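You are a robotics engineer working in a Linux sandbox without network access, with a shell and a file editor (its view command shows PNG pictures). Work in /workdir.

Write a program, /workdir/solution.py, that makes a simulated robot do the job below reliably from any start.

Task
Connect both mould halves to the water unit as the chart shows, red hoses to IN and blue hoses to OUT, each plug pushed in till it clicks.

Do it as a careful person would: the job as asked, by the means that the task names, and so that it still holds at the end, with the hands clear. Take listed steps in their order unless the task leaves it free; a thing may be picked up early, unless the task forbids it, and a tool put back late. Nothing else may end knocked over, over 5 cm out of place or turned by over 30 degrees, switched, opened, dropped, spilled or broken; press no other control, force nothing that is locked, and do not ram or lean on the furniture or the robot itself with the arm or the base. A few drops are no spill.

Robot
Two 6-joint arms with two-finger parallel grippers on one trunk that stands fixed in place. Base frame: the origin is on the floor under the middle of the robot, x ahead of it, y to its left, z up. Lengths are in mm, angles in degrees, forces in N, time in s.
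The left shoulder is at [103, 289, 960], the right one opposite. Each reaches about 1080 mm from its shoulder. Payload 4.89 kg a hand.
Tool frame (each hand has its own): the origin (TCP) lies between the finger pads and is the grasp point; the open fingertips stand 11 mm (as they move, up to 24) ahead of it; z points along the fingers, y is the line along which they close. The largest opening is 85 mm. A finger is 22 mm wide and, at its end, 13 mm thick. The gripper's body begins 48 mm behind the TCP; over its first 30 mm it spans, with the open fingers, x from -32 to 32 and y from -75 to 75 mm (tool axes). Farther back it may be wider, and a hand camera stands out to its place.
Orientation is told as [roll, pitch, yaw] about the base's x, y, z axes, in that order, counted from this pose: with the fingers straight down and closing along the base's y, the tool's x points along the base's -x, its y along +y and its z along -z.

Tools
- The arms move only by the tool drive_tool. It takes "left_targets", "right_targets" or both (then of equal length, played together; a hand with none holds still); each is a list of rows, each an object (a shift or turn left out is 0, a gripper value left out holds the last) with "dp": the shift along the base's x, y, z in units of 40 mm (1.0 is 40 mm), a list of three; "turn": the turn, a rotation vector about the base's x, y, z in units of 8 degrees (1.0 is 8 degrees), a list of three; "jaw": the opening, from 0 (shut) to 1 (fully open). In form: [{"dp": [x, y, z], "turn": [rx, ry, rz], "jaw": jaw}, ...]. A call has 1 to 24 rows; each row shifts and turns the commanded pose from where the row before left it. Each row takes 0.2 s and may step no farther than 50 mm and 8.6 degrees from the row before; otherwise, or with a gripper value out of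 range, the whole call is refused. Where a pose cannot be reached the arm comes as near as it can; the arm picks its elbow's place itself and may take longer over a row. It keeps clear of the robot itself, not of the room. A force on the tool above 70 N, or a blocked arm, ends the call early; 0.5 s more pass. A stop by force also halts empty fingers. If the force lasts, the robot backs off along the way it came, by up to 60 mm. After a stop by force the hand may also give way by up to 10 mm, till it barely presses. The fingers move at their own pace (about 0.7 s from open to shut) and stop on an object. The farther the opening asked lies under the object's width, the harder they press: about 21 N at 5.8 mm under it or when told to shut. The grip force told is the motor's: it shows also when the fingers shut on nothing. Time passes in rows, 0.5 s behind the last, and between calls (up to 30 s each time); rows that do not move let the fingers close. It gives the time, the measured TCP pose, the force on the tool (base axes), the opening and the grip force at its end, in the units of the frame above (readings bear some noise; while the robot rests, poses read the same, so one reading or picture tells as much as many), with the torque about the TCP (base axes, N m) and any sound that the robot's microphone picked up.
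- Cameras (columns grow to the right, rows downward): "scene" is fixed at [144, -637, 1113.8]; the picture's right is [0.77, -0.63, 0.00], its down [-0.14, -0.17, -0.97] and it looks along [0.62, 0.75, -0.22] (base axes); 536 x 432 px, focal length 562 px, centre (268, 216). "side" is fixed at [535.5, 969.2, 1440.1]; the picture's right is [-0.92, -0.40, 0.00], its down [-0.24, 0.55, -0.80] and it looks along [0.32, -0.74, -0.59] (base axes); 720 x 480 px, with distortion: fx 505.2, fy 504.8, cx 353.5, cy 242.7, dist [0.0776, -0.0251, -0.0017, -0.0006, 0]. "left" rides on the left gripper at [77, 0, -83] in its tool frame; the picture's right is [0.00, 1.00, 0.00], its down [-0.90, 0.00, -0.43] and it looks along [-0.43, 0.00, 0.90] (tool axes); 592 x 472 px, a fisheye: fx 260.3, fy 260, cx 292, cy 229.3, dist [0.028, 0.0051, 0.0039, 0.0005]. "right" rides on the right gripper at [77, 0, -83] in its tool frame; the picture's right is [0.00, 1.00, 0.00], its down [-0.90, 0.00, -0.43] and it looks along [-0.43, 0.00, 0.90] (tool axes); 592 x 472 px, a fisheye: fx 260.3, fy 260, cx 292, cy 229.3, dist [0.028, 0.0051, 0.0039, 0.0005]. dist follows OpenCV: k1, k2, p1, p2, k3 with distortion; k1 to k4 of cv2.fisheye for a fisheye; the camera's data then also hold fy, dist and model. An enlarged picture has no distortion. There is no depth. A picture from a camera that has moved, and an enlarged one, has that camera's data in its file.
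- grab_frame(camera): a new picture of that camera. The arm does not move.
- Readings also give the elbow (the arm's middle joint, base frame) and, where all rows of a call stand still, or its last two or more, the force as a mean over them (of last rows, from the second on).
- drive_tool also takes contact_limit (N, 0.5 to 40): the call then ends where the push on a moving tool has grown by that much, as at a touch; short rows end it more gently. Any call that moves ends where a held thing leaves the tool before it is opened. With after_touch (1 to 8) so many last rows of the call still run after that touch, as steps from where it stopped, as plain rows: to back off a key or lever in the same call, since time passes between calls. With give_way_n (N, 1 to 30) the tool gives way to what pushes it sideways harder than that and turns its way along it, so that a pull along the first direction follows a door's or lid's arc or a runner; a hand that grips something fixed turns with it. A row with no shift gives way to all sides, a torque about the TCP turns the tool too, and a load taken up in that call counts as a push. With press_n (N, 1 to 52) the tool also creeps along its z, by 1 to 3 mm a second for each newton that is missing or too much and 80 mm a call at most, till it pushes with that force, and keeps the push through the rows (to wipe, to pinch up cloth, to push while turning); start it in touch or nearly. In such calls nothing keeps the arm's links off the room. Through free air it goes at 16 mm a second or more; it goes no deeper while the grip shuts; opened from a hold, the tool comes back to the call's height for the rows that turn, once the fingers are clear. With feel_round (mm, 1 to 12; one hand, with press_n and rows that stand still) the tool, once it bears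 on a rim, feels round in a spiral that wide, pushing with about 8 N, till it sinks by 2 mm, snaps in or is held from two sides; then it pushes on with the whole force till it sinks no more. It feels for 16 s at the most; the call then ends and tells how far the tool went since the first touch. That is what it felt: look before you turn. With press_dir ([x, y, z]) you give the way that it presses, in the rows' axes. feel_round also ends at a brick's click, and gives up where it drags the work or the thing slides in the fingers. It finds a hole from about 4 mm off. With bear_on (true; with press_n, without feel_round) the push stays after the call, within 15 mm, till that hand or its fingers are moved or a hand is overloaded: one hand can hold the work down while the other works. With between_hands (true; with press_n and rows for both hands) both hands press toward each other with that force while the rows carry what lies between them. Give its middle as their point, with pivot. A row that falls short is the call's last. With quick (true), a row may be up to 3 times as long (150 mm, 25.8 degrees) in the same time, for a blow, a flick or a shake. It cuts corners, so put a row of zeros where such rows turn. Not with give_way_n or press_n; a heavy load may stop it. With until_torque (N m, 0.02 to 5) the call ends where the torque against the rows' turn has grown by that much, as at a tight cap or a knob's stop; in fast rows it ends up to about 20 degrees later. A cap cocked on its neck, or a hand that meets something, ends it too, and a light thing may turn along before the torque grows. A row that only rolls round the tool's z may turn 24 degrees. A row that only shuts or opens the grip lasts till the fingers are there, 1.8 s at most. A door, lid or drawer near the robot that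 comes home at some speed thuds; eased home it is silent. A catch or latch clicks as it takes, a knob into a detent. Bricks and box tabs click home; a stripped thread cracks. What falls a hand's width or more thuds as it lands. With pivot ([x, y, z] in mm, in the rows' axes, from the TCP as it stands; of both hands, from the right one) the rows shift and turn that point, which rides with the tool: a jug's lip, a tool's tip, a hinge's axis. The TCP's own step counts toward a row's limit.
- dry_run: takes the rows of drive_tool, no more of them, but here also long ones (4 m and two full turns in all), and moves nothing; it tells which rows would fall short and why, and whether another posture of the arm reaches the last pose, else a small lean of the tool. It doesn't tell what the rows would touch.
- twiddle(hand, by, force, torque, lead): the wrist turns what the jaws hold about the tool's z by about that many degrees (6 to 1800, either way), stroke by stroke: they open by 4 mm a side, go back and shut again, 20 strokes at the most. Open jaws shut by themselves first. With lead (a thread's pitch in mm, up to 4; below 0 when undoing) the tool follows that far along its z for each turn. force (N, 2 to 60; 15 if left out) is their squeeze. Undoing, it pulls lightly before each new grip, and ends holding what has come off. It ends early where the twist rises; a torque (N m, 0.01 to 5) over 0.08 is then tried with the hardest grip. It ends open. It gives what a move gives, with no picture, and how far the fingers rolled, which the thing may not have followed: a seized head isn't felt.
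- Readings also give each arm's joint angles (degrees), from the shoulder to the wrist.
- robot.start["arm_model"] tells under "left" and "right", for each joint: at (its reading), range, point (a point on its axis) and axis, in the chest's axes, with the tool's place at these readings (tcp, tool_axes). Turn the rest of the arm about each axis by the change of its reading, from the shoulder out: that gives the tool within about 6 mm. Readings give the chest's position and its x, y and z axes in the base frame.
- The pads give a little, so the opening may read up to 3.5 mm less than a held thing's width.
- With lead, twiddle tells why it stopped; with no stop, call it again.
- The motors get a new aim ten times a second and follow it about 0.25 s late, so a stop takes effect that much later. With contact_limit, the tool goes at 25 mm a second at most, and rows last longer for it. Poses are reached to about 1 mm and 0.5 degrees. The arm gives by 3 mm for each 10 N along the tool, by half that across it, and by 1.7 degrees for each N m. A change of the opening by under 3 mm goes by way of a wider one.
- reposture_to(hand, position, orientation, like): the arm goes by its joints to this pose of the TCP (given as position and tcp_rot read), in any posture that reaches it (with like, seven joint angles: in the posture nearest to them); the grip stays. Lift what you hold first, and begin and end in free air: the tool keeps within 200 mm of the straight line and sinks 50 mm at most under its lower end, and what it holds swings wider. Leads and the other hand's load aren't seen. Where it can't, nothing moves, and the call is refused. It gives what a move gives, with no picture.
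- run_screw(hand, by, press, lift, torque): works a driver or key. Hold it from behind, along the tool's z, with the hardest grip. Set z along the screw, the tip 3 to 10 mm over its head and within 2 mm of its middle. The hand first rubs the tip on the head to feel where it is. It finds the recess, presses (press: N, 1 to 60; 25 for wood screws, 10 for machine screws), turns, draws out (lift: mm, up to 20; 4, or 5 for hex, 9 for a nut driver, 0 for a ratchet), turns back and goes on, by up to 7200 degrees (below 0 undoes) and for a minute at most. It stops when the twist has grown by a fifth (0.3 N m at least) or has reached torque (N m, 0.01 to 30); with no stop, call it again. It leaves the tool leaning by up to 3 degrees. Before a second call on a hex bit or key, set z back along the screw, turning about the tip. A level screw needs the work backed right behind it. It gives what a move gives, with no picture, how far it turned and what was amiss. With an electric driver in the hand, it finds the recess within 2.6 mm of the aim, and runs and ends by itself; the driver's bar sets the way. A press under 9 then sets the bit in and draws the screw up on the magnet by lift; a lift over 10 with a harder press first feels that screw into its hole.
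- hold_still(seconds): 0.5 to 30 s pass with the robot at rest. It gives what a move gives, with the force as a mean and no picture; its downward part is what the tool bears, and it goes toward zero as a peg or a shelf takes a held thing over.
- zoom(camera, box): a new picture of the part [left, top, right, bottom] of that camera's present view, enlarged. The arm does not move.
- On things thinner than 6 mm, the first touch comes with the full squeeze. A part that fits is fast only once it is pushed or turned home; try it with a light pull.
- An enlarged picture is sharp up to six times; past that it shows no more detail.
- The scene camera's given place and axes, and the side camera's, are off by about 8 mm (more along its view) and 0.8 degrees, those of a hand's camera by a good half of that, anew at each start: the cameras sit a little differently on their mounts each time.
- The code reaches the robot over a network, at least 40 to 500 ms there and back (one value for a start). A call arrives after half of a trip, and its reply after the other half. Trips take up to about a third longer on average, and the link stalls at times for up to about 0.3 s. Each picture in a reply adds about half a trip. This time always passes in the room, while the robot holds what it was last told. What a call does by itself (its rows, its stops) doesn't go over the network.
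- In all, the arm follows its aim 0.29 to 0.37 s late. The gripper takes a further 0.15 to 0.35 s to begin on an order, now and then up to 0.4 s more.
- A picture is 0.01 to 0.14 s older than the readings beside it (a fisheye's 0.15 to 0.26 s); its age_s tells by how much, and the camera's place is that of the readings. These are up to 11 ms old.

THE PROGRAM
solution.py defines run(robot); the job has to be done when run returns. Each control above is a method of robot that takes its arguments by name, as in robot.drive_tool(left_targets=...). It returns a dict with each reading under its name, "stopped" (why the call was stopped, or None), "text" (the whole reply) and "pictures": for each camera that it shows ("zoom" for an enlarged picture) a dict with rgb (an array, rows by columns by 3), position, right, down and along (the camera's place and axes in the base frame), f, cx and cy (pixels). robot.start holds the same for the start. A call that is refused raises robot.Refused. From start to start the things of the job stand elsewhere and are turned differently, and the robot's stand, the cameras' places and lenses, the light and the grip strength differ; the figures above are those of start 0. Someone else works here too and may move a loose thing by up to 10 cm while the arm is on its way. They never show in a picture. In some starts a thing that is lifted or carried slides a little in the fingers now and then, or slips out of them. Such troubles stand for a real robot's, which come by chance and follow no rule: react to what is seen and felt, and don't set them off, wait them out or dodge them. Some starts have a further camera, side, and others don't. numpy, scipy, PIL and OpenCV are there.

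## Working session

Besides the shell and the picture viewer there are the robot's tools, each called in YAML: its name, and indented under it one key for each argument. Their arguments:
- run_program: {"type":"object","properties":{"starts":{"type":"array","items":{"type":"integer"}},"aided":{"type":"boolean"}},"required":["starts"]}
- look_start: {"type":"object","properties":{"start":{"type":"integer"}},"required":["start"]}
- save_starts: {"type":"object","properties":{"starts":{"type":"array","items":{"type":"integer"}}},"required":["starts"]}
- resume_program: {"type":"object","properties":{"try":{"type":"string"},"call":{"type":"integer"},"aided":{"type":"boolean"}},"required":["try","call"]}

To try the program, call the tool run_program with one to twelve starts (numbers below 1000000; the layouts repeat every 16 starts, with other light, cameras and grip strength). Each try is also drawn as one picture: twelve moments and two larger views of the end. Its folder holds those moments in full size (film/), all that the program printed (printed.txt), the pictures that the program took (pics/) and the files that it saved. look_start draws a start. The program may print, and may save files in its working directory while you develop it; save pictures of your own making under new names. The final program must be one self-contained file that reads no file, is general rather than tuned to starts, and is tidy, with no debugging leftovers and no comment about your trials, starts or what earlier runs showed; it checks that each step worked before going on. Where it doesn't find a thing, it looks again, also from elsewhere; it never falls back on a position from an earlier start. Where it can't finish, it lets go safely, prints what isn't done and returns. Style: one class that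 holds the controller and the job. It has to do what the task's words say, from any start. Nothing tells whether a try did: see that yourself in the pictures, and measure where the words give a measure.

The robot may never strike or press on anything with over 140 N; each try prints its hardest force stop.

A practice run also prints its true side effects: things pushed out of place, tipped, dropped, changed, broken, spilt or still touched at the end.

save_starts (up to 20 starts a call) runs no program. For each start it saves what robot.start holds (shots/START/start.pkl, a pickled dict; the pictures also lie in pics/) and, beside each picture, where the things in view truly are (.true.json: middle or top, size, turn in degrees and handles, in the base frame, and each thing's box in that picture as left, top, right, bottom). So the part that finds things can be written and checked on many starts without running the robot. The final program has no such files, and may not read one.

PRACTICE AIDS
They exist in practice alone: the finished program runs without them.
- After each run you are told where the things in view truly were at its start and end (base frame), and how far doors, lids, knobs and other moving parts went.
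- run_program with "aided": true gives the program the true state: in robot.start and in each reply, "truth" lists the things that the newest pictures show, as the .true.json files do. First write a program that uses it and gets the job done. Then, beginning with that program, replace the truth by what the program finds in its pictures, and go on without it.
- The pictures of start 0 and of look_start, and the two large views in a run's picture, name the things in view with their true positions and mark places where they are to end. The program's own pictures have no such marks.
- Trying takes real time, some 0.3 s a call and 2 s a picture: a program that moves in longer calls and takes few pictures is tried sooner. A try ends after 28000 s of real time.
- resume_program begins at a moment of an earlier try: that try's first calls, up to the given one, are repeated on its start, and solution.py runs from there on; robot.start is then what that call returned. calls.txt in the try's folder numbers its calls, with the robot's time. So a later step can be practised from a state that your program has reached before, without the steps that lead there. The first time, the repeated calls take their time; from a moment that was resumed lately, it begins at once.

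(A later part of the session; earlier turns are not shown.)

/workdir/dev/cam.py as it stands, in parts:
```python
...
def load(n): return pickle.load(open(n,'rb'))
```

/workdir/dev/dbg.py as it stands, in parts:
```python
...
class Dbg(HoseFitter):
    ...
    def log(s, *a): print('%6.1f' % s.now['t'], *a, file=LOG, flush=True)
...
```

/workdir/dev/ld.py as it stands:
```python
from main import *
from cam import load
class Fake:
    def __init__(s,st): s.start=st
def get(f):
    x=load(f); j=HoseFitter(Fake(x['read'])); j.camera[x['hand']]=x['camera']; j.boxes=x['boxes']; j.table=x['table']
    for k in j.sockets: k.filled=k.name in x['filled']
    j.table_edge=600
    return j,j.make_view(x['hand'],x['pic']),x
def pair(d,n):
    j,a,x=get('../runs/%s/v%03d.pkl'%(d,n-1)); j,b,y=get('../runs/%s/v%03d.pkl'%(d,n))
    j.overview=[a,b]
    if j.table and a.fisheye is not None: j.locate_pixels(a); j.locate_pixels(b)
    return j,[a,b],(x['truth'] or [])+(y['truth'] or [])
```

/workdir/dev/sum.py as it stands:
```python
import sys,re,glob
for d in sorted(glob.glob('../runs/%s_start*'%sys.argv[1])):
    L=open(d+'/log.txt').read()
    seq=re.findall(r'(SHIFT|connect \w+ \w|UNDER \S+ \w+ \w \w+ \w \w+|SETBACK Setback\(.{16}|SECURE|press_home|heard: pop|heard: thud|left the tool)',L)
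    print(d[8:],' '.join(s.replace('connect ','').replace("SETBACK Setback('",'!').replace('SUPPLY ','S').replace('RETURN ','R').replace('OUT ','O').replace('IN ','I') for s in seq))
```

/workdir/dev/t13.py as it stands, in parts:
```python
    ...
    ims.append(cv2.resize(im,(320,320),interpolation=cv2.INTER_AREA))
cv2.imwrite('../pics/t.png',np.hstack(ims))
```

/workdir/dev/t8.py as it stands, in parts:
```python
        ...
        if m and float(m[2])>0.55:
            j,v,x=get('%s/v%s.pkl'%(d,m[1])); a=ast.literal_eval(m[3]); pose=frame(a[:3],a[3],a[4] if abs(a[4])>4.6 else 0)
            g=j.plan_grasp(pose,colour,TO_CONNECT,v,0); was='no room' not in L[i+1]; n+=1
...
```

run_program:
  starts: [71,79,87,95,103,111,119,127,97,93,54,88]
  aided: true

```text
start 71: the program ran to its end; ended at 708 s after 258 calls; force stops 0; side effects: none; picture: runs/022_start71/film.png
truly, at the start (base frame, mm): red hose middle [653.0, 303.0, 745.0]; red hose plug middle [712.0, 106.0, 749.0], turned -141.0 degrees; red hose plug middle [709.0, 502.0, 749.0], turned -37.0 degrees; blue hose middle [804.0, 392.0, 745.0]; blue hose plug middle [815.0, 214.0, 749.0], turned -155.0 degrees; blue hose plug middle [890.0, 547.0, 749.0], turned -51.0 degrees; red hose middle [643.0, -8.0, 747.0]; red hose plug middle [692.0, 192.0, 750.0], turned -37.0 degrees; red hose plug middle [710.0, -203.0, 749.0], turned -140.0 degrees; blue hose middle [767.0, -115.0, 745.0]; blue hose plug middle [817.0, 56.0, 749.0], turned -38.0 degrees; blue hose plug middle [818.0, -285.0, 749.0], turned -142.0 degrees
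truly, at the end (base frame, mm): red hose middle [732.0, 259.0, 760.0]; red hose plug middle [851.0, 166.0, 772.0], turned -89.0 degrees; red hose plug middle [830.0, 371.0, 772.0], turned -83.0 degrees; blue hose middle [742.0, 257.0, 767.0]; blue hose plug middle [851.0, 220.0, 772.0], turned -88.0 degrees; blue hose plug middle [836.0, 312.0, 772.0], turned -85.0 degrees; red hose middle [755.0, 0.0, 759.0]; red hose plug middle [845.0, 113.0, 771.0], turned -91.0 degrees; red hose plug middle [877.0, -106.0, 771.0], turned -91.0 degrees; blue hose middle [764.0, 2.0, 765.0]; blue hose plug middle [850.0, 59.0, 772.0], turned -92.0 degrees; blue hose plug middle [879.0, -46.0, 772.0], turned -90.0 degrees; mould half middle [927.0, 377.0, 780.0], turned -83.0 degrees; mould half middle [975.0, -103.0, 780.0], turned -91.0 degrees; water unit middle [948.0, 140.0, 805.0], turned -90.0 degrees; hose chart middle [1171.0, 398.0, 873.0], turned -88.0 degrees
shift; cross False; shift; Trying again, as the hose is no longer where it was seen
shift; Trying again, as the hose is no longer where it was seen
shift; Trying again, as the hand met something or lost the plug
shoulder; Trying again, as the hand fell short
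secure; shoulder; All eight plugs are clicked in.
t=708 pics=78 tries=14

start 79: the program ran to its end; ended at 573 s after 209 calls; force stops 0; side effects: none; picture: runs/022_start79/film.png
truly, at the start (base frame, mm): red hose middle [621.0, 201.0, 746.0]; red hose plug middle [643.0, -5.0, 750.0], turned -153.0 degrees; red hose plug middle [708.0, 389.0, 749.0], turned -47.0 degrees; blue hose middle [763.0, 327.0, 745.0]; blue hose plug middle [806.0, 154.0, 749.0], turned -144.0 degrees; blue hose plug middle [820.0, 495.0, 749.0], turned -40.0 degrees; red hose middle [635.0, -41.0, 745.0]; red hose plug middle [711.0, 151.0, 749.0], turned -44.0 degrees; red hose plug middle [671.0, -243.0, 749.0], turned -148.0 degrees; blue hose middle [765.0, -96.0, 745.0]; blue hose plug middle [817.0, 75.0, 749.0], turned -38.0 degrees; blue hose plug middle [814.0, -267.0, 749.0], turned -142.0 degrees
truly, at the end (base frame, mm): red hose middle [731.0, 217.0, 760.0]; red hose plug middle [853.0, 121.0, 771.0], turned -87.0 degrees; red hose plug middle [822.0, 333.0, 772.0], turned -86.0 degrees; blue hose middle [737.0, 213.0, 767.0]; blue hose plug middle [851.0, 175.0, 772.0], turned -86.0 degrees; blue hose plug middle [827.0, 274.0, 772.0], turned -87.0 degrees; red hose middle [750.0, -46.0, 760.0]; red hose plug middle [855.0, 67.0, 772.0], turned -87.0 degrees; red hose plug middle [857.0, -154.0, 772.0], turned -87.0 degrees; blue hose middle [755.0, -41.0, 765.0]; blue hose plug middle [857.0, 14.0, 772.0], turned -89.0 degrees; blue hose plug middle [855.0, -94.0, 772.0], turned -86.0 degrees; mould half middle [919.0, 335.0, 780.0], turned -86.0 degrees; mould half middle [954.0, -145.0, 780.0], turned -88.0 degrees; water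 unit middle [951.0, 98.0, 805.0], turned -88.0 degrees; hose chart middle [1169.0, 440.0, 873.0], turned -87.0 degrees
cross False; Trying again, as there is no room for the fingers
cross False; shift; cross False; shift; All eight plugs are clicked in.
t=573 pics=63 tries=11

start 87: the program ran to its end; ended at 473 s after 166 calls; force stops 0; side effects: none; picture: runs/022_start87/film.png
truly, at the start (base frame, mm): red hose middle [653.0, 303.0, 745.0]; red hose plug middle [712.0, 106.0, 749.0], turned -141.0 degrees; red hose plug middle [709.0, 502.0, 749.0], turned -37.0 degrees; blue hose middle [804.0, 392.0, 745.0]; blue hose plug middle [815.0, 214.0, 749.0], turned -155.0 degrees; blue hose plug middle [890.0, 547.0, 749.0], turned -51.0 degrees; red hose middle [643.0, -8.0, 747.0]; red hose plug middle [692.0, 192.0, 750.0], turned -37.0 degrees; red hose plug middle [710.0, -203.0, 749.0], turned -140.0 degrees; blue hose middle [767.0, -115.0, 745.0]; blue hose plug middle [817.0, 56.0, 749.0], turned -38.0 degrees; blue hose plug middle [818.0, -285.0, 749.0], turned -142.0 degrees
truly, at the end (base frame, mm): red hose middle [732.0, 260.0, 761.0]; red hose plug middle [851.0, 167.0, 772.0], turned -90.0 degrees; red hose plug middle [830.0, 371.0, 772.0], turned -83.0 degrees; blue hose middle [742.0, 256.0, 767.0]; blue hose plug middle [851.0, 220.0, 772.0], turned -88.0 degrees; blue hose plug middle [837.0, 311.0, 772.0], turned -85.0 degrees; red hose middle [759.0, 0.0, 759.0]; red hose plug middle [851.0, 113.0, 772.0], turned -90.0 degrees; red hose plug middle [878.0, -106.0, 771.0], turned -90.0 degrees; blue hose middle [764.0, 2.0, 764.0]; blue hose plug middle [851.0, 59.0, 772.0], turned -92.0 degrees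; blue hose plug middle [879.0, -46.0, 772.0], turned -90.0 degrees; mould half middle [927.0, 377.0, 780.0], turned -83.0 degrees; mould half middle [975.0, -103.0, 780.0], turned -91.0 degrees; water unit middle [948.0, 140.0, 805.0], turned -90.0 degrees; hose chart middle [1171.0, 398.0, 873.0], turned -88.0 degrees
shift; cross True; All eight plugs are clicked in.
t=472 pics=47 tries=9

start 95: the program ran to its end; ended at 642 s after 198 calls; force stops 0; side effects: none; picture: runs/022_start95/film.png
truly, at the start (base frame, mm): red hose middle [621.0, 201.0, 746.0]; red hose plug middle [643.0, -5.0, 750.0], turned -153.0 degrees; red hose plug middle [708.0, 389.0, 749.0], turned -47.0 degrees; blue hose middle [763.0, 327.0, 745.0]; blue hose plug middle [806.0, 154.0, 749.0], turned -144.0 degrees; blue hose plug middle [820.0, 495.0, 749.0], turned -40.0 degrees; red hose middle [635.0, -41.0, 745.0]; red hose plug middle [711.0, 151.0, 749.0], turned -44.0 degrees; red hose plug middle [671.0, -243.0, 749.0], turned -148.0 degrees; blue hose middle [765.0, -96.0, 745.0]; blue hose plug middle [817.0, 75.0, 749.0], turned -38.0 degrees; blue hose plug middle [814.0, -267.0, 749.0], turned -142.0 degrees
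truly, at the end (base frame, mm): red hose middle [731.0, 217.0, 757.0]; red hose plug middle [853.0, 121.0, 772.0], turned -88.0 degrees; red hose plug middle [822.0, 333.0, 771.0], turned -85.0 degrees; blue hose middle [737.0, 214.0, 767.0]; blue hose plug middle [850.0, 174.0, 772.0], turned -85.0 degrees; blue hose plug middle [826.0, 274.0, 772.0], turned -88.0 degrees; red hose middle [751.0, -46.0, 760.0]; red hose plug middle [855.0, 67.0, 772.0], turned -88.0 degrees; red hose plug middle [857.0, -154.0, 772.0], turned -87.0 degrees; blue hose middle [754.0, -41.0, 765.0]; blue hose plug middle [857.0, 14.0, 772.0], turned -89.0 degrees; blue hose plug middle [855.0, -94.0, 772.0], turned -87.0 degrees; mould half middle [919.0, 335.0, 780.0], turned -86.0 degrees; mould half middle [954.0, -145.0, 780.0], turned -88.0 degrees; water unit middle [951.0, 98.0, 805.0], turned -88.0 degrees; hose chart middle [1169.0, 440.0, 873.0], turned -87.0 degrees
cross True; shift; shift; Trying again, as the fingers missed
shift; All eight plugs are clicked in.
t=641 pics=58 tries=11

start 103: the program ran to its end; ended at 526 s after 164 calls; force stops 0; side effects: none; picture: runs/022_start103/film.png
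truly, at the start (base frame, mm): red hose middle [653.0, 304.0, 745.0]; red hose plug middle [712.0, 107.0, 749.0], turned -141.0 degrees; red hose plug middle [708.0, 502.0, 749.0], turned -37.0 degrees; blue hose middle [804.0, 392.0, 745.0]; blue hose plug middle [815.0, 214.0, 749.0], turned -155.0 degrees; blue hose plug middle [890.0, 548.0, 749.0], turned -51.0 degrees; red hose middle [643.0, -7.0, 747.0]; red hose plug middle [692.0, 192.0, 750.0], turned -37.0 degrees; red hose plug middle [710.0, -203.0, 749.0], turned -140.0 degrees; blue hose middle [767.0, -114.0, 745.0]; blue hose plug middle [817.0, 57.0, 749.0], turned -38.0 degrees; blue hose plug middle [818.0, -285.0, 749.0], turned -142.0 degrees
truly, at the end (base frame, mm): red hose middle [731.0, 259.0, 769.0]; red hose plug middle [851.0, 167.0, 772.0], turned -90.0 degrees; red hose plug middle [830.0, 371.0, 772.0], turned -83.0 degrees; blue hose middle [748.0, 240.0, 766.0]; blue hose plug middle [851.0, 220.0, 771.0], turned -88.0 degrees; blue hose plug middle [836.0, 312.0, 772.0], turned -85.0 degrees; red hose middle [759.0, 1.0, 759.0]; red hose plug middle [851.0, 113.0, 772.0], turned -90.0 degrees; red hose plug middle [878.0, -105.0, 772.0], turned -91.0 degrees; blue hose middle [764.0, 2.0, 764.0]; blue hose plug middle [851.0, 60.0, 772.0], turned -92.0 degrees; blue hose plug middle [879.0, -46.0, 771.0], turned -89.0 degrees; mould half middle [927.0, 377.0, 780.0], turned -83.0 degrees; mould half middle [975.0, -102.0, 780.0], turned -91.0 degrees; water unit middle [948.0, 140.0, 805.0], turned -90.0 degrees; hose chart middle [1170.0, 398.0, 873.0], turned -88.0 degrees
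shift; cross True; All eight plugs are clicked in.
t=524 pics=47 tries=9

start 111: the program ran to its end; ended at 543 s after 191 calls; force stops 0; side effects: none; picture: runs/022_start111/film.png
truly, at the start (base frame, mm): red hose middle [621.0, 201.0, 746.0]; red hose plug middle [643.0, -5.0, 750.0], turned -153.0 degrees; red hose plug middle [708.0, 389.0, 749.0], turned -47.0 degrees; blue hose middle [763.0, 327.0, 745.0]; blue hose plug middle [806.0, 154.0, 749.0], turned -144.0 degrees; blue hose plug middle [820.0, 495.0, 749.0], turned -40.0 degrees; red hose middle [635.0, -41.0, 745.0]; red hose plug middle [711.0, 151.0, 749.0], turned -44.0 degrees; red hose plug middle [671.0, -243.0, 749.0], turned -148.0 degrees; blue hose middle [765.0, -96.0, 745.0]; blue hose plug middle [817.0, 75.0, 749.0], turned -38.0 degrees; blue hose plug middle [814.0, -267.0, 749.0], turned -142.0 degrees; mould half middle [919.0, 335.0, 780.0], turned -86.0 degrees
truly, at the end (base frame, mm): red hose middle [731.0, 217.0, 760.0]; red hose plug middle [853.0, 121.0, 772.0], turned -88.0 degrees; red hose plug middle [822.0, 333.0, 772.0], turned -86.0 degrees; blue hose middle [739.0, 209.0, 772.0]; blue hose plug middle [850.0, 174.0, 772.0], turned -86.0 degrees; blue hose plug middle [827.0, 274.0, 772.0], turned -87.0 degrees; red hose middle [751.0, -46.0, 756.0]; red hose plug middle [855.0, 67.0, 771.0], turned -87.0 degrees; red hose plug middle [857.0, -154.0, 772.0], turned -88.0 degrees; blue hose middle [754.0, -42.0, 767.0]; blue hose plug middle [857.0, 14.0, 772.0], turned -90.0 degrees; blue hose plug middle [855.0, -94.0, 772.0], turned -86.0 degrees; mould half middle [919.0, 335.0, 780.0], turned -86.0 degrees; mould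 half middle [954.0, -145.0, 780.0], turned -88.0 degrees; water unit middle [951.0, 98.0, 805.0], turned -88.0 degrees; hose chart middle [1169.0, 440.0, 873.0], turned -87.0 degrees
cross False; shift; Trying again, as there is no room for the fingers
shift; All eight plugs are clicked in.
t=542 pics=58 tries=10

start 119: the program ran to its end; ended at 484 s after 165 calls; force stops 0; side effects: none; picture: runs/022_start119/film.png
truly, at the start (base frame, mm): red hose middle [653.0, 303.0, 745.0]; red hose plug middle [712.0, 106.0, 749.0], turned -141.0 degrees; red hose plug middle [709.0, 502.0, 749.0], turned -37.0 degrees; blue hose middle [804.0, 392.0, 745.0]; blue hose plug middle [815.0, 214.0, 749.0], turned -155.0 degrees; blue hose plug middle [890.0, 547.0, 749.0], turned -51.0 degrees; red hose middle [643.0, -8.0, 747.0]; red hose plug middle [692.0, 192.0, 750.0], turned -37.0 degrees; red hose plug middle [710.0, -203.0, 749.0], turned -140.0 degrees; blue hose middle [767.0, -115.0, 745.0]; blue hose plug middle [817.0, 56.0, 749.0], turned -38.0 degrees; blue hose plug middle [818.0, -285.0, 749.0], turned -142.0 degrees
truly, at the end (base frame, mm): red hose middle [731.0, 258.0, 769.0]; red hose plug middle [851.0, 167.0, 772.0], turned -90.0 degrees; red hose plug middle [830.0, 371.0, 772.0], turned -84.0 degrees; blue hose middle [748.0, 241.0, 766.0]; blue hose plug middle [851.0, 220.0, 771.0], turned -88.0 degrees; blue hose plug middle [836.0, 311.0, 772.0], turned -85.0 degrees; red hose middle [759.0, 0.0, 758.0]; red hose plug middle [851.0, 113.0, 772.0], turned -90.0 degrees; red hose plug middle [878.0, -106.0, 771.0], turned -91.0 degrees; blue hose middle [764.0, 2.0, 764.0]; blue hose plug middle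 [851.0, 59.0, 772.0], turned -92.0 degrees; blue hose plug middle [879.0, -46.0, 772.0], turned -90.0 degrees; mould half middle [927.0, 377.0, 780.0], turned -83.0 degrees; mould half middle [975.0, -103.0, 780.0], turned -91.0 degrees; water unit middle [948.0, 140.0, 805.0], turned -90.0 degrees; hose chart middle [1171.0, 398.0, 873.0], turned -88.0 degrees
shift; cross True; All eight plugs are clicked in.
t=484 pics=47 tries=9

start 127: the program ran to its end; ended at 588 s after 207 calls; force stops 0; side effects: none; picture: runs/022_start127/film.png
truly, at the start (base frame, mm): red hose middle [621.0, 202.0, 746.0]; red hose plug middle [643.0, -4.0, 750.0], turned -153.0 degrees; red hose plug middle [707.0, 389.0, 749.0], turned -47.0 degrees; blue hose middle [763.0, 327.0, 745.0]; blue hose plug middle [806.0, 154.0, 749.0], turned -144.0 degrees; blue hose plug middle [820.0, 496.0, 749.0], turned -40.0 degrees; red hose middle [635.0, -40.0, 745.0]; red hose plug middle [711.0, 151.0, 749.0], turned -44.0 degrees; red hose plug middle [671.0, -243.0, 749.0], turned -148.0 degrees; blue hose middle [765.0, -96.0, 745.0]; blue hose plug middle [817.0, 75.0, 749.0], turned -38.0 degrees; blue hose plug middle [814.0, -267.0, 749.0], turned -142.0 degrees
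truly, at the end (base frame, mm): red hose middle [731.0, 218.0, 757.0]; red hose plug middle [853.0, 122.0, 772.0], turned -88.0 degrees; red hose plug middle [822.0, 333.0, 772.0], turned -86.0 degrees; blue hose middle [737.0, 214.0, 765.0]; blue hose plug middle [850.0, 175.0, 772.0], turned -86.0 degrees; blue hose plug middle [826.0, 274.0, 772.0], turned -87.0 degrees; red hose middle [750.0, -46.0, 759.0]; red hose plug middle [855.0, 68.0, 772.0], turned -88.0 degrees; red hose plug middle [857.0, -153.0, 771.0], turned -87.0 degrees; blue hose middle [754.0, -41.0, 766.0]; blue hose plug middle [857.0, 14.0, 772.0], turned -90.0 degrees; blue hose plug middle [855.0, -94.0, 772.0], turned -87.0 degrees; mould half middle [919.0, 336.0, 780.0], turned -86.0 degrees; mould half middle [954.0, -145.0, 780.0], turned -88.0 degrees; water unit middle [951.0, 99.0, 805.0], turned -88.0 degrees; hose chart middle [1169.0, 441.0, 873.0], turned -87.0 degrees
Trying again, as the plug does not sit well in the fingers
cross True; shift; shift; All eight plugs are clicked in.
t=588 pics=60 tries=11

start 97: the program ran to its end; ended at 518 s after 179 calls; force stops 0; side effects: none; picture: runs/022_start97/film.png
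truly, at the start (base frame, mm): red hose middle [622.0, 305.0, 745.0]; red hose plug middle [682.0, 108.0, 749.0], turned -141.0 degrees; red hose plug middle [675.0, 504.0, 749.0], turned -37.0 degrees; blue hose middle [759.0, 380.0, 745.0]; blue hose plug middle [808.0, 208.0, 749.0], turned -143.0 degrees; blue hose plug middle [811.0, 550.0, 749.0], turned -39.0 degrees; red hose middle [719.0, -155.0, 745.0]; red hose plug middle [744.0, 49.0, 749.0], turned -29.0 degrees; red hose plug middle [806.0, -342.0, 749.0], turned -133.0 degrees; blue hose middle [750.0, -51.0, 748.0]; blue hose plug middle [798.0, 122.0, 749.0], turned -37.0 degrees; blue hose plug middle [800.0, -220.0, 749.0], turned -142.0 degrees; mould half middle [913.0, 375.0, 780.0], turned -95.0 degrees
truly, at the end (base frame, mm): red hose middle [727.0, 273.0, 764.0]; red hose plug middle [851.0, 166.0, 772.0], turned -91.0 degrees; red hose plug middle [816.0, 387.0, 772.0], turned -93.0 degrees; blue hose middle [733.0, 274.0, 764.0]; blue hose plug middle [851.0, 220.0, 772.0], turned -88.0 degrees; blue hose plug middle [812.0, 329.0, 772.0], turned -96.0 degrees; red hose middle [753.0, 11.0, 760.0]; red hose plug middle [852.0, 112.0, 772.0], turned -90.0 degrees; red hose plug middle [872.0, -92.0, 772.0], turned -97.0 degrees; blue hose middle [764.0, 5.0, 768.0]; blue hose plug middle [852.0, 59.0, 772.0], turned -91.0 degrees; blue hose plug middle [880.0, -33.0, 772.0], turned -96.0 degrees; mould half middle [913.0, 375.0, 780.0], turned -95.0 degrees; mould half middle [969.0, -99.0, 780.0], turned -97.0 degrees; water unit middle [949.0, 140.0, 805.0], turned -90.0 degrees; hose chart middle [1164.0, 447.0, 873.0], turned -94.0 degrees
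shift; shift; All eight plugs are clicked in.
t=518 pics=51 tries=10

start 93: the program ran to its end; ended at 500 s after 177 calls; force stops 0; side effects: none; picture: runs/022_start93/film.png
truly, at the start (base frame, mm): red hose middle [616.0, 337.0, 745.0]; red hose plug middle [647.0, 133.0, 749.0], turned -149.0 degrees; red hose plug middle [698.0, 526.0, 749.0], turned -46.0 degrees; blue hose middle [760.0, 387.0, 745.0]; blue hose plug middle [801.0, 214.0, 749.0], turned -145.0 degrees; blue hose plug middle [819.0, 555.0, 749.0], turned -41.0 degrees; red hose middle [845.0, -208.0, 745.0]; red hose plug middle [839.0, -2.0, 749.0], turned -21.0 degrees; red hose plug middle [957.0, -381.0, 749.0], turned -125.0 degrees; blue hose middle [717.0, -62.0, 745.0]; blue hose plug middle [714.0, 116.0, 749.0], turned -21.0 degrees; blue hose plug middle [816.0, -211.0, 749.0], turned -125.0 degrees
truly, at the end (base frame, mm): red hose middle [741.0, 258.0, 758.0]; red hose plug middle [864.0, 167.0, 772.0], turned -91.0 degrees; red hose plug middle [835.0, 372.0, 772.0], turned -80.0 degrees; blue hose middle [753.0, 254.0, 767.0]; blue hose plug middle [865.0, 220.0, 772.0], turned -88.0 degrees; blue hose plug middle [844.0, 313.0, 772.0], turned -82.0 degrees; red hose middle [775.0, 13.0, 759.0]; red hose plug middle [864.0, 113.0, 772.0], turned -91.0 degrees; red hose plug middle [898.0, -92.0, 771.0], turned -97.0 degrees; blue hose middle [784.0, 7.0, 765.0]; blue hose plug middle [863.0, 59.0, 772.0], turned -92.0 degrees; blue hose plug middle [906.0, -33.0, 772.0], turned -95.0 degrees; mould half middle [932.0, 382.0, 780.0], turned -81.0 degrees; mould half middle [995.0, -100.0, 780.0], turned -98.0 degrees; water unit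 middle [961.0, 139.0, 805.0], turned -91.0 degrees; hose chart middle [1170.0, 464.0, 873.0], turned -93.0 degrees
shift; All eight plugs are clicked in.
t=499 pics=52 tries=9

start 54: the program ran to its end; ended at 648 s after 203 calls; force stops 0; side effects: none; picture: runs/022_start54/film.png
truly, at the start (base frame, mm): red hose middle [662.0, 362.0, 745.0]; red hose plug middle [708.0, 161.0, 749.0], turned -145.0 degrees; red hose plug middle [728.0, 557.0, 749.0], turned -41.0 degrees; blue hose middle [765.0, 407.0, 745.0]; blue hose plug middle [827.0, 240.0, 749.0], turned -138.0 degrees; blue hose plug middle [803.0, 581.0, 749.0], turned -34.0 degrees; red hose middle [714.0, -57.0, 745.0]; red hose plug middle [777.0, 139.0, 749.0], turned -40.0 degrees; red hose plug middle [765.0, -257.0, 749.0], turned -144.0 degrees; blue hose middle [779.0, -96.0, 745.0]; blue hose plug middle [815.0, 78.0, 749.0], turned -33.0 degrees; blue hose plug middle [843.0, -263.0, 749.0], turned -137.0 degrees
truly, at the end (base frame, mm): red hose middle [747.0, 320.0, 758.0]; red hose plug middle [860.0, 218.0, 772.0], turned -89.0 degrees; red hose plug middle [847.0, 435.0, 771.0], turned -85.0 degrees; blue hose middle [755.0, 317.0, 764.0]; blue hose plug middle [859.0, 271.0, 772.0], turned -87.0 degrees; blue hose plug middle [853.0, 376.0, 772.0], turned -86.0 degrees; red hose middle [749.0, 62.0, 759.0]; red hose plug middle [861.0, 164.0, 772.0], turned -89.0 degrees; red hose plug middle [851.0, -49.0, 771.0], turned -95.0 degrees; blue hose middle [757.0, 65.0, 764.0]; blue hose plug middle [861.0, 111.0, 772.0], turned -91.0 degrees; blue hose plug middle [858.0, 10.0, 772.0], turned -94.0 degrees; mould half middle [944.0, 440.0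, 780.0], turned -85.0 degrees; mould half middle [949.0, -54.0, 780.0], turned -96.0 degrees; water unit middle [958.0, 192.0, 805.0], turned -89.0 degrees; hose chart middle [1162.0, 510.0, 873.0], turned -91.0 degrees
Trying again, as the hand met something or lost the plug
shift; Trying again, as there is no room for the fingers
shift; All eight plugs are clicked in.
t=647 pics=61 tries=12

start 88: the program ran to its end; ended at 484 s after 164 calls; force stops 0; side effects: none; picture: runs/022_start88/film.png
truly, at the start (base frame, mm): red hose middle [727.0, 375.0, 745.0]; red hose plug middle [783.0, 177.0, 749.0], turned -142.0 degrees; red hose plug middle [783.0, 573.0, 749.0], turned -38.0 degrees; blue hose middle [768.0, 375.0, 745.0]; blue hose plug middle [818.0, 204.0, 749.0], turned -142.0 degrees; blue hose plug middle [818.0, 546.0, 749.0], turned -38.0 degrees; red hose middle [644.0, 19.0, 745.0]; red hose plug middle [691.0, 219.0, 749.0], turned -35.0 degrees; red hose plug middle [711.0, -176.0, 749.0], turned -139.0 degrees; blue hose middle [754.0, -130.0, 745.0]; blue hose plug middle [816.0, 36.0, 749.0], turned -42.0 degrees; blue hose plug middle [791.0, -304.0, 749.0], turned -146.0 degrees; mould half middle [927.0, 383.0, 780.0], turned -81.0 degrees
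truly, at the end (base frame, mm): red hose middle [732.0, 259.0, 760.0]; red hose plug middle [851.0, 167.0, 772.0], turned -90.0 degrees; red hose plug middle [830.0, 372.0, 772.0], turned -81.0 degrees; blue hose middle [743.0, 257.0, 766.0]; blue hose plug middle [851.0, 220.0, 772.0], turned -87.0 degrees; blue hose plug middle [839.0, 314.0, 772.0], turned -83.0 degrees; red hose middle [757.0, 10.0, 759.0]; red hose plug middle [851.0, 113.0, 772.0], turned -90.0 degrees; red hose plug middle [878.0, -96.0, 772.0], turned -98.0 degrees; blue hose middle [768.0, 8.0, 764.0]; blue hose plug middle [851.0, 60.0, 772.0], turned -92.0 degrees; blue hose plug middle [887.0, -37.0, 772.0], turned -97.0 degrees; mould half middle [927.0, 383.0, 780.0], turned -81.0 degrees; mould half middle [975.0, -106.0, 780.0], turned -99.0 degrees; water unit middle [948.0, 140.0, 805.0], turned -90.0 degrees; hose chart middle [1159.0, 426.0, 873.0], turned -90.0 degrees
shift; All eight plugs are clicked in.
t=483 pics=46 tries=9
```

```bash
cd /workdir/dev; python3 sum.py 022; L=../runs/022_start71/log.txt; n=$(grep -n "press_home" $L | head -1 | cut -d: -f1); sed -n "$((n-12)),$((n+42))p" $L | cut -c1-215
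```

```text
022_start103 RA OA RB SHIFT OB UNDER v030 SA SB True SB IB SA IA
022_start111 RB OB RA OA UNDER v027 SB SA False SB IB SHIFT !there is no roo SHIFT SA IA
022_start119 RA OA RB SHIFT OB UNDER v029 SA SB True SB IB SA IA
022_start127 RB OB RA !the plug does n RA OA UNDER v037 SB SA True SHIFT SA IA SHIFT SB IB
022_start54 RB OB RA OA left the tool !the hand met so SHIFT OA !there is no roo SHIFT SB IB SA IA
022_start71 RA OA RB SHIFT OB UNDER v030 SA SB False SA IA SHIFT !the hose is no  SHIFT !the hose is no  SHIFT SB left the tool !the hand met so SB press_home !the hand fell s SECURE press_home IB
022_start79 RB OB RA OA UNDER v028 SB SA False !there is no roo UNDER v036 SB SA False SHIFT UNDER v040 SB SA False SB IB SHIFT SA IA
022_start87 RA OA RB SHIFT OB UNDER v030 SA SB True SB IB SA IA
022_start88 RA OA RB OB SA IA SHIFT SB IB
022_start93 RA OA RB OB SHIFT SB IB SA IA
022_start95 RB OB RA OA UNDER v027 SB SA True SHIFT SA IA SHIFT !the fingers mis heard: thud SHIFT SB IB
022_start97 RA OA RB OB SHIFT SHIFT SB IB SA IA
 542.3    drv l 8 4 [744.5, 128.2, 767.4] [0.3, -25.0, 42.5] F [-0.5, 0.4, -0.1] w 27.2 0.1 
 544.1    drv l 2  [744.4, 127.9, 767.8] [0.1, -24.9, 42.6] F [0.2, -0.2, 1.1] w 18.2 28.8 
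 544.1  connect SUPPLY B
 550.8    drv l 10 15 [801.2, 112.9, 787.4] [-0.1, -24.8, 0.1] F [0.0, 0.3, -0.2] w 18.2 29.2 
 550.8  held v064 q 0.84 d [1.5, -0.0, 0.7, 0.9, -0.8] at [817.7, 113.6, 772.0, 1.0, -0.6] err [0.7, -0.4, 2.0, -0.0, -0.6] tilt 90
 550.8  ring q 0.98 d [0.3, -1.6, 3.6] at [863.0, 112.7, 774.7, 0.1] tip [-17.3, 1.4, -2.4]
 553.1    drv l 2 15 [797.6, 112.8, 790.9] [0.3, -24.3, -0.6] F [1.2, -0.2, -0.5] w 18.2 28.3 
 553.1  held v065 q 0.81 d [-0.2, -0.0, 0.1, 0.1, 0.4] at [811.8, 110.3, 773.0, 0.3, 0.3] err [0.8, -2.7, -0.0, 0.3, 0.3] tilt 89
 553.1  ring q 0.97 d [-0.0, -2.4, -2.1] at [863.0, 110.3, 772.7, 0.1] tip [-23.1, 0.2, 0.2]
 558.6    drv l 16 7 [825.4, 112.4, 790.1] [0.0, -24.4, -1.1] F [-4.9, 0.4, 0.5] w 17.8 27.9 
 558.6  enter depth 5.5
 562.4    drv l 15 28 [838.7, 112.2, 792.8] [-0.2, -23.4, -0.9] F [-24.8, 1.2, 8.5] w 14.3 28.9 
 562.4  press_home
 565.2    drv l 2  [838.1, 112.9, 794.9] [-0.2, -23.4, -0.8] F [0.2, -0.8, -0.4] w 27.6 0.1 
 567.7    drv l 2 15 [810.8, 112.0, 779.6] [0.3, -26.2, -0.1] F [0.7, -0.3, 0.4] w 27.6 0.1 
 567.7  SETBACK Setback('the hand fell short')
 574.6    drv l 4 10 [789.2, 110.1, 924.3] [0.2, -25.9, -0.2] F [-0.7, 0.0, -0.9] w 27.6 0.1 
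 584.8 follow 71 {} XXXXxXX.
 584.8 jobs v067 IN B [[672, -205, -70, 100]]
 584.8 SECURE SUPPLY B
 594.6    drv l 4 15 [803.5, 115.0, 828.4] [-0.1, -24.8, 0.3] F [-0.8, 0.9, 0.7] w 27.7 0.0 
 594.6  press_home
 595.9    drv l 2  [803.5, 115.0, 828.5] [-0.1, -24.8, 0.3] F [0.8, -0.3, -0.1] w 27.7 0.2 
 598.6    drv l 2 15 [799.7, 113.7, 782.7] [-0.1, -24.8, 0.3] F [0.6, -0.4, 0.2] w 27.7 0.1 
 600.4    drv l 2  [801.3, 113.8, 782.1] [-0.1, -24.8, 0.3] F [-0.3, -0.8, 1.0] w 11.9 11.4 
 603.7    drv l 22 30 [806.1, 112.3, 778.6] [0.2, -23.7, -0.1] F [-2.2, 0.7, 2.8] w 11.9 11.2 stopped in row 13 (left hand): the force on the tool changed by as much as was asked; the 
 605.7    drv l 2  [806.0, 112.3, 778.8] [0.3, -23.8, -0.1] F [1.1, -0.1, 0.8] w 27.6 0.0 
 607.8    drv l 2 15 [833.0, 114.7, 786.1] [0.0, -25.0, -0.1] F [-0.5, 0.7, -0.9] w 27.6 0.2 
 609.4    drv l 2  [833.8, 114.1, 785.9] [-0.1, -25.0, -0.2] F [-0.4, -4.0, 0.3] w 17.9 28.7 
 611.2    drv l 5  [833.6, 114.1, 785.7] [-0.2, -25.3, -0.1] F [5.2, -2.7, 0.5] w 17.9 28.6 
 612.8    drv l 4  [830.9, 112.4, 785.3] [-0.3, -25.2, -0.3] F [2.2, -2.9, 0.8] w 17.9 28.8 
 614.4    drv l 4  [829.5, 112.9, 786.9] [-0.2, -25.1, -0.2] F [0.6, -2.3, 0.0] w 17.9 28.5 
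 616.2    drv l 5  [825.0, 112.6, 785.6] [0.0, -25.0, 0.0] F [0.5, 0.0, 0.0] w 17.9 28.8 
 616.2  fast False clicked False
 619.8    drv l 14 28 [836.5, 112.7, 787.1] [-0.1, -24.3, -0.2] F [-19.5, -2.4, 4.8] w 17.5 28.9 
 622.4    drv l 2  [836.5, 112.7, 787.2] [-0.1, -24.1, -0.2] F [-0.1, 0.5, 0.5] w 27.5 0.1 
 624.8    drv l 2 15 [807.3, 115.8, 781.3] [-0.1, -25.6, 0.4] F [0.5, 0.2, -0.1] w 27.5 0.0 
 627.5    drv l 2  [806.2, 115.8, 781.0] [0.1, -25.6, 0.0] F [-2.5, -3.6, -0.1] w 11.5 6.1 
 630.4    drv l 22 30 [810.2, 111.9, 780.9] [0.1, -24.3, -0.2] F [-1.5, -0.1, 3.1] w 11.1 6.3 stopped in row 11 (left hand): the force on the tool changed by as much as was asked; the 
 632.0    drv l 2  [810.5, 113.2, 779.3] [0.2, -24.3, -0.2] F [-0.2, 0.7, 0.2] w 27.6 0.0 
 634.0    drv l 2 15 [832.2, 115.1, 784.4] [0.0, -24.8, 0.0] F [-0.5, 0.4, 0.8] w 27.6 0.1 
 635.5    drv l 2  [831.3, 114.1, 785.1] [-0.3, -24.9, -0.2] F [-1.3, -3.0, 1.3] w 18.0 29.0 
 637.3    drv l 5  [830.0, 114.1, 784.9] [-0.4, -25.0, 0.1] F [5.5, -3.8, 0.2] w 18.0 29.0 
 637.3  fast True clicked False
 639.3    drv l 2  [829.9, 114.1, 784.9] [-0.4, -25.0, 0.2] F [-0.5, -0.2, 0.5] w 27.3 0.2 
 646.0    drv l 4 10 [809.4, 114.2, 926.7] [-0.2, -24.8, 0.5] F [0.3, -0.2, -0.4] w 27.3 0.0 
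 649.4 jobs v073 IN B [[667, -199, -72, 100]]
 649.4 CHOSE right red way C at [665.3, -193.7] yaw -72 lean [-25.0, -0.0] open 28 room 152.1 merit 26.0 True
 660.0    drv r 4 15 [663.2, -185.5, 813.2] [0.0, -24.9, -72.0] F [0.6, -0.7, 0.7] w 27.3 0.1 
 660.0  hover v074 q 0.95 d [-2.2, 3.6, 0.4, -1.6, 0.9] at [669.9, -196.1, 749.6, -73.6, 0.9] err [-3.1, -0.3, 0.6, 0.4, 0.9] tilt 90
 660.0  regrasp v074 way C at [668.2, -190.4] yaw -74 lean [-25.0, -0.0] open 28 room 148.2 merit 26.0 True
 663.3    drv r 3 8 [665.5, -185.1, 771.8] [-0.1, -24.8, -73.8] F [0.6, -0.1, 0.3] w 27.3 0.1 
 666.2    drv r 8 4 [666.5, -184.1, 766.6] [-0.1, -24.8, -73.8] F [-0.3, 0.7, -0.1] w 27.3 0.1 
 667.8    drv r 2  [666.5, -184.0, 766.7] [-0.1, -24.8, -73.8] F [1.0, 0.0, -0.1] w 17.1 29.1 
 667.8  connect IN B
```

```bash
cd /workdir/dev; python3 - <<'E'
from ld import *
import re,glob
ims=[]
for d in sorted(glob.glob('../runs/022_*')):
    for n,a,u in re.findall(r'UNDER v(\d+) (\w+ \w) \w+ \w (\w+)',open(d+'/log.txt').read()):
        im=cv2.resize(load('%s/v%s.pkl'%(d,n))['pic']['rgb'][...,::-1],(300,300),interpolation=cv2.INTER_AREA)
        cv2.putText(im,'%s:%s %s %s'%(d[17:],n,a,u),(4,16),0,0.55,(0,255,255),1); ims.append(im)
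ims+= [ims[0]*0]*(-len(ims)%5)
cv2.imwrite('../pics/t.png',np.vstack([np.hstack(ims[i:i+5]) for i in range(0,len(ims),5)]))
E
```

```text
(no output)
```

View /workdir/pics/t.png

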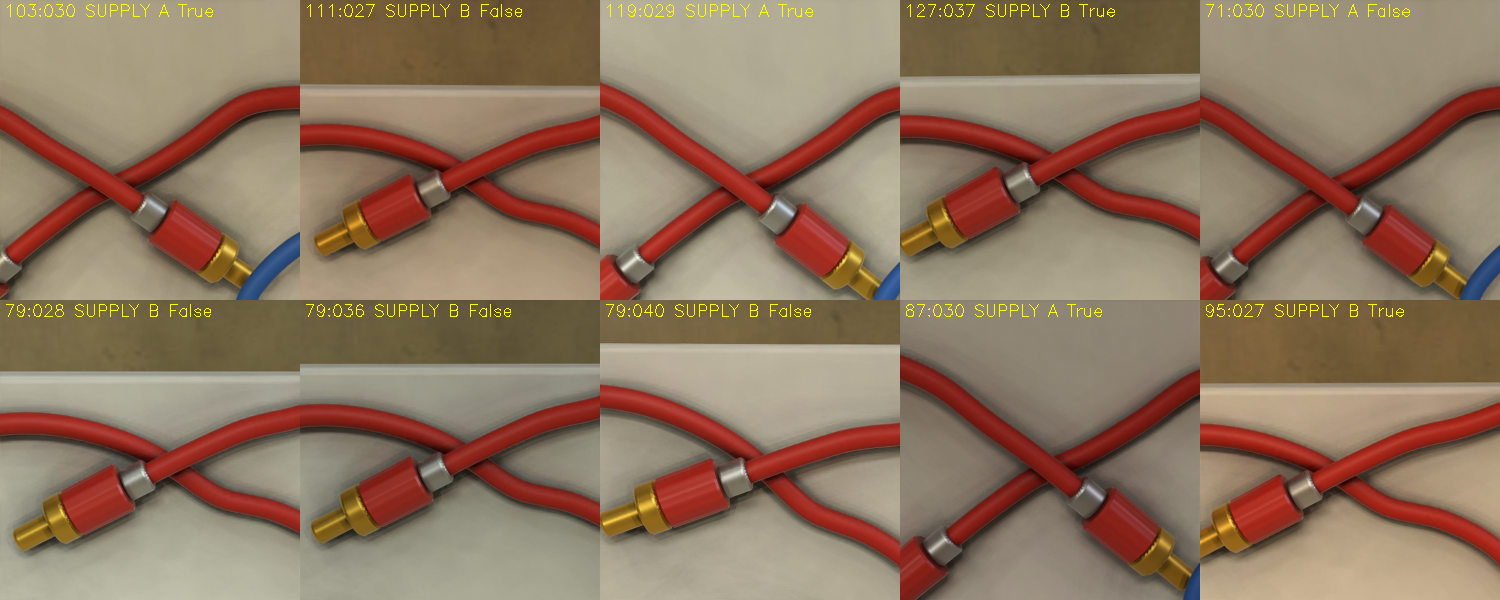

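```bash
cd /workdir/dev; python3 - <<'E'
from ld import *
ims=[]
for n in (64,65,68,71):
    x=load('../runs/022_start71/v%03d.pkl'%n)
    ims.append(cv2.resize(x['pic']['rgb'][...,::-1],(480,480),interpolation=cv2.INTER_AREA))
    print(n,x['pic']['rgb'].shape,[(t['centre'],t['yaw'],t.get('tilt')) for t in x['truth'] if 'plug' in t['name'] and abs(t['centre'][1]-113)<12])
x=load('../runs/022_start71/v078.pkl'); print([t for t in x['truth'] if 'plug' in t['name'] and abs(t['centre'][1]-113)<12])
cv2.imwrite('../pics/t.png',np.hstack(ims))
E
for d in ../runs/0{16,19,20,22}_*; do grep -E "drv . [0-9]+ (28|30) " $d/log.txt | sed -E 's/.* F \[([^]]*)\] w ([0-9.]+) ([0-9.]+)(.*)/\1 \2 \3 \4/' | awk -v d=${d#../runs/} '{gsub(",","");f=sqrt($1*$1+$2*$2); printf "%s%.0f ", ($0~/snap/)?"":"*", f; g=$5} END{print " g",g,d}'; done | column -c 200
```

```text
64 (592, 592, 3) [([817.0, 114.0, 770.0], -89.0, 90)]
65 (592, 592, 3) [([811.0, 113.0, 773.0], -90.0, 89)]
68 (592, 592, 3) [([840.0, 112.0, 769.0], -90.0, 97)]
71 (592, 592, 3) [([840.0, 112.0, 769.0], -90.0, 97)]
[{'name': 'red hose plug', 'centre': [845.0, 113.0, 771.0], 'size': [18.0, 18.0, 56.0], 'yaw': -91.0, 'tilt': 92, 'foot_top_z': [759.0, 782.0]}]bash: column: command not found
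```

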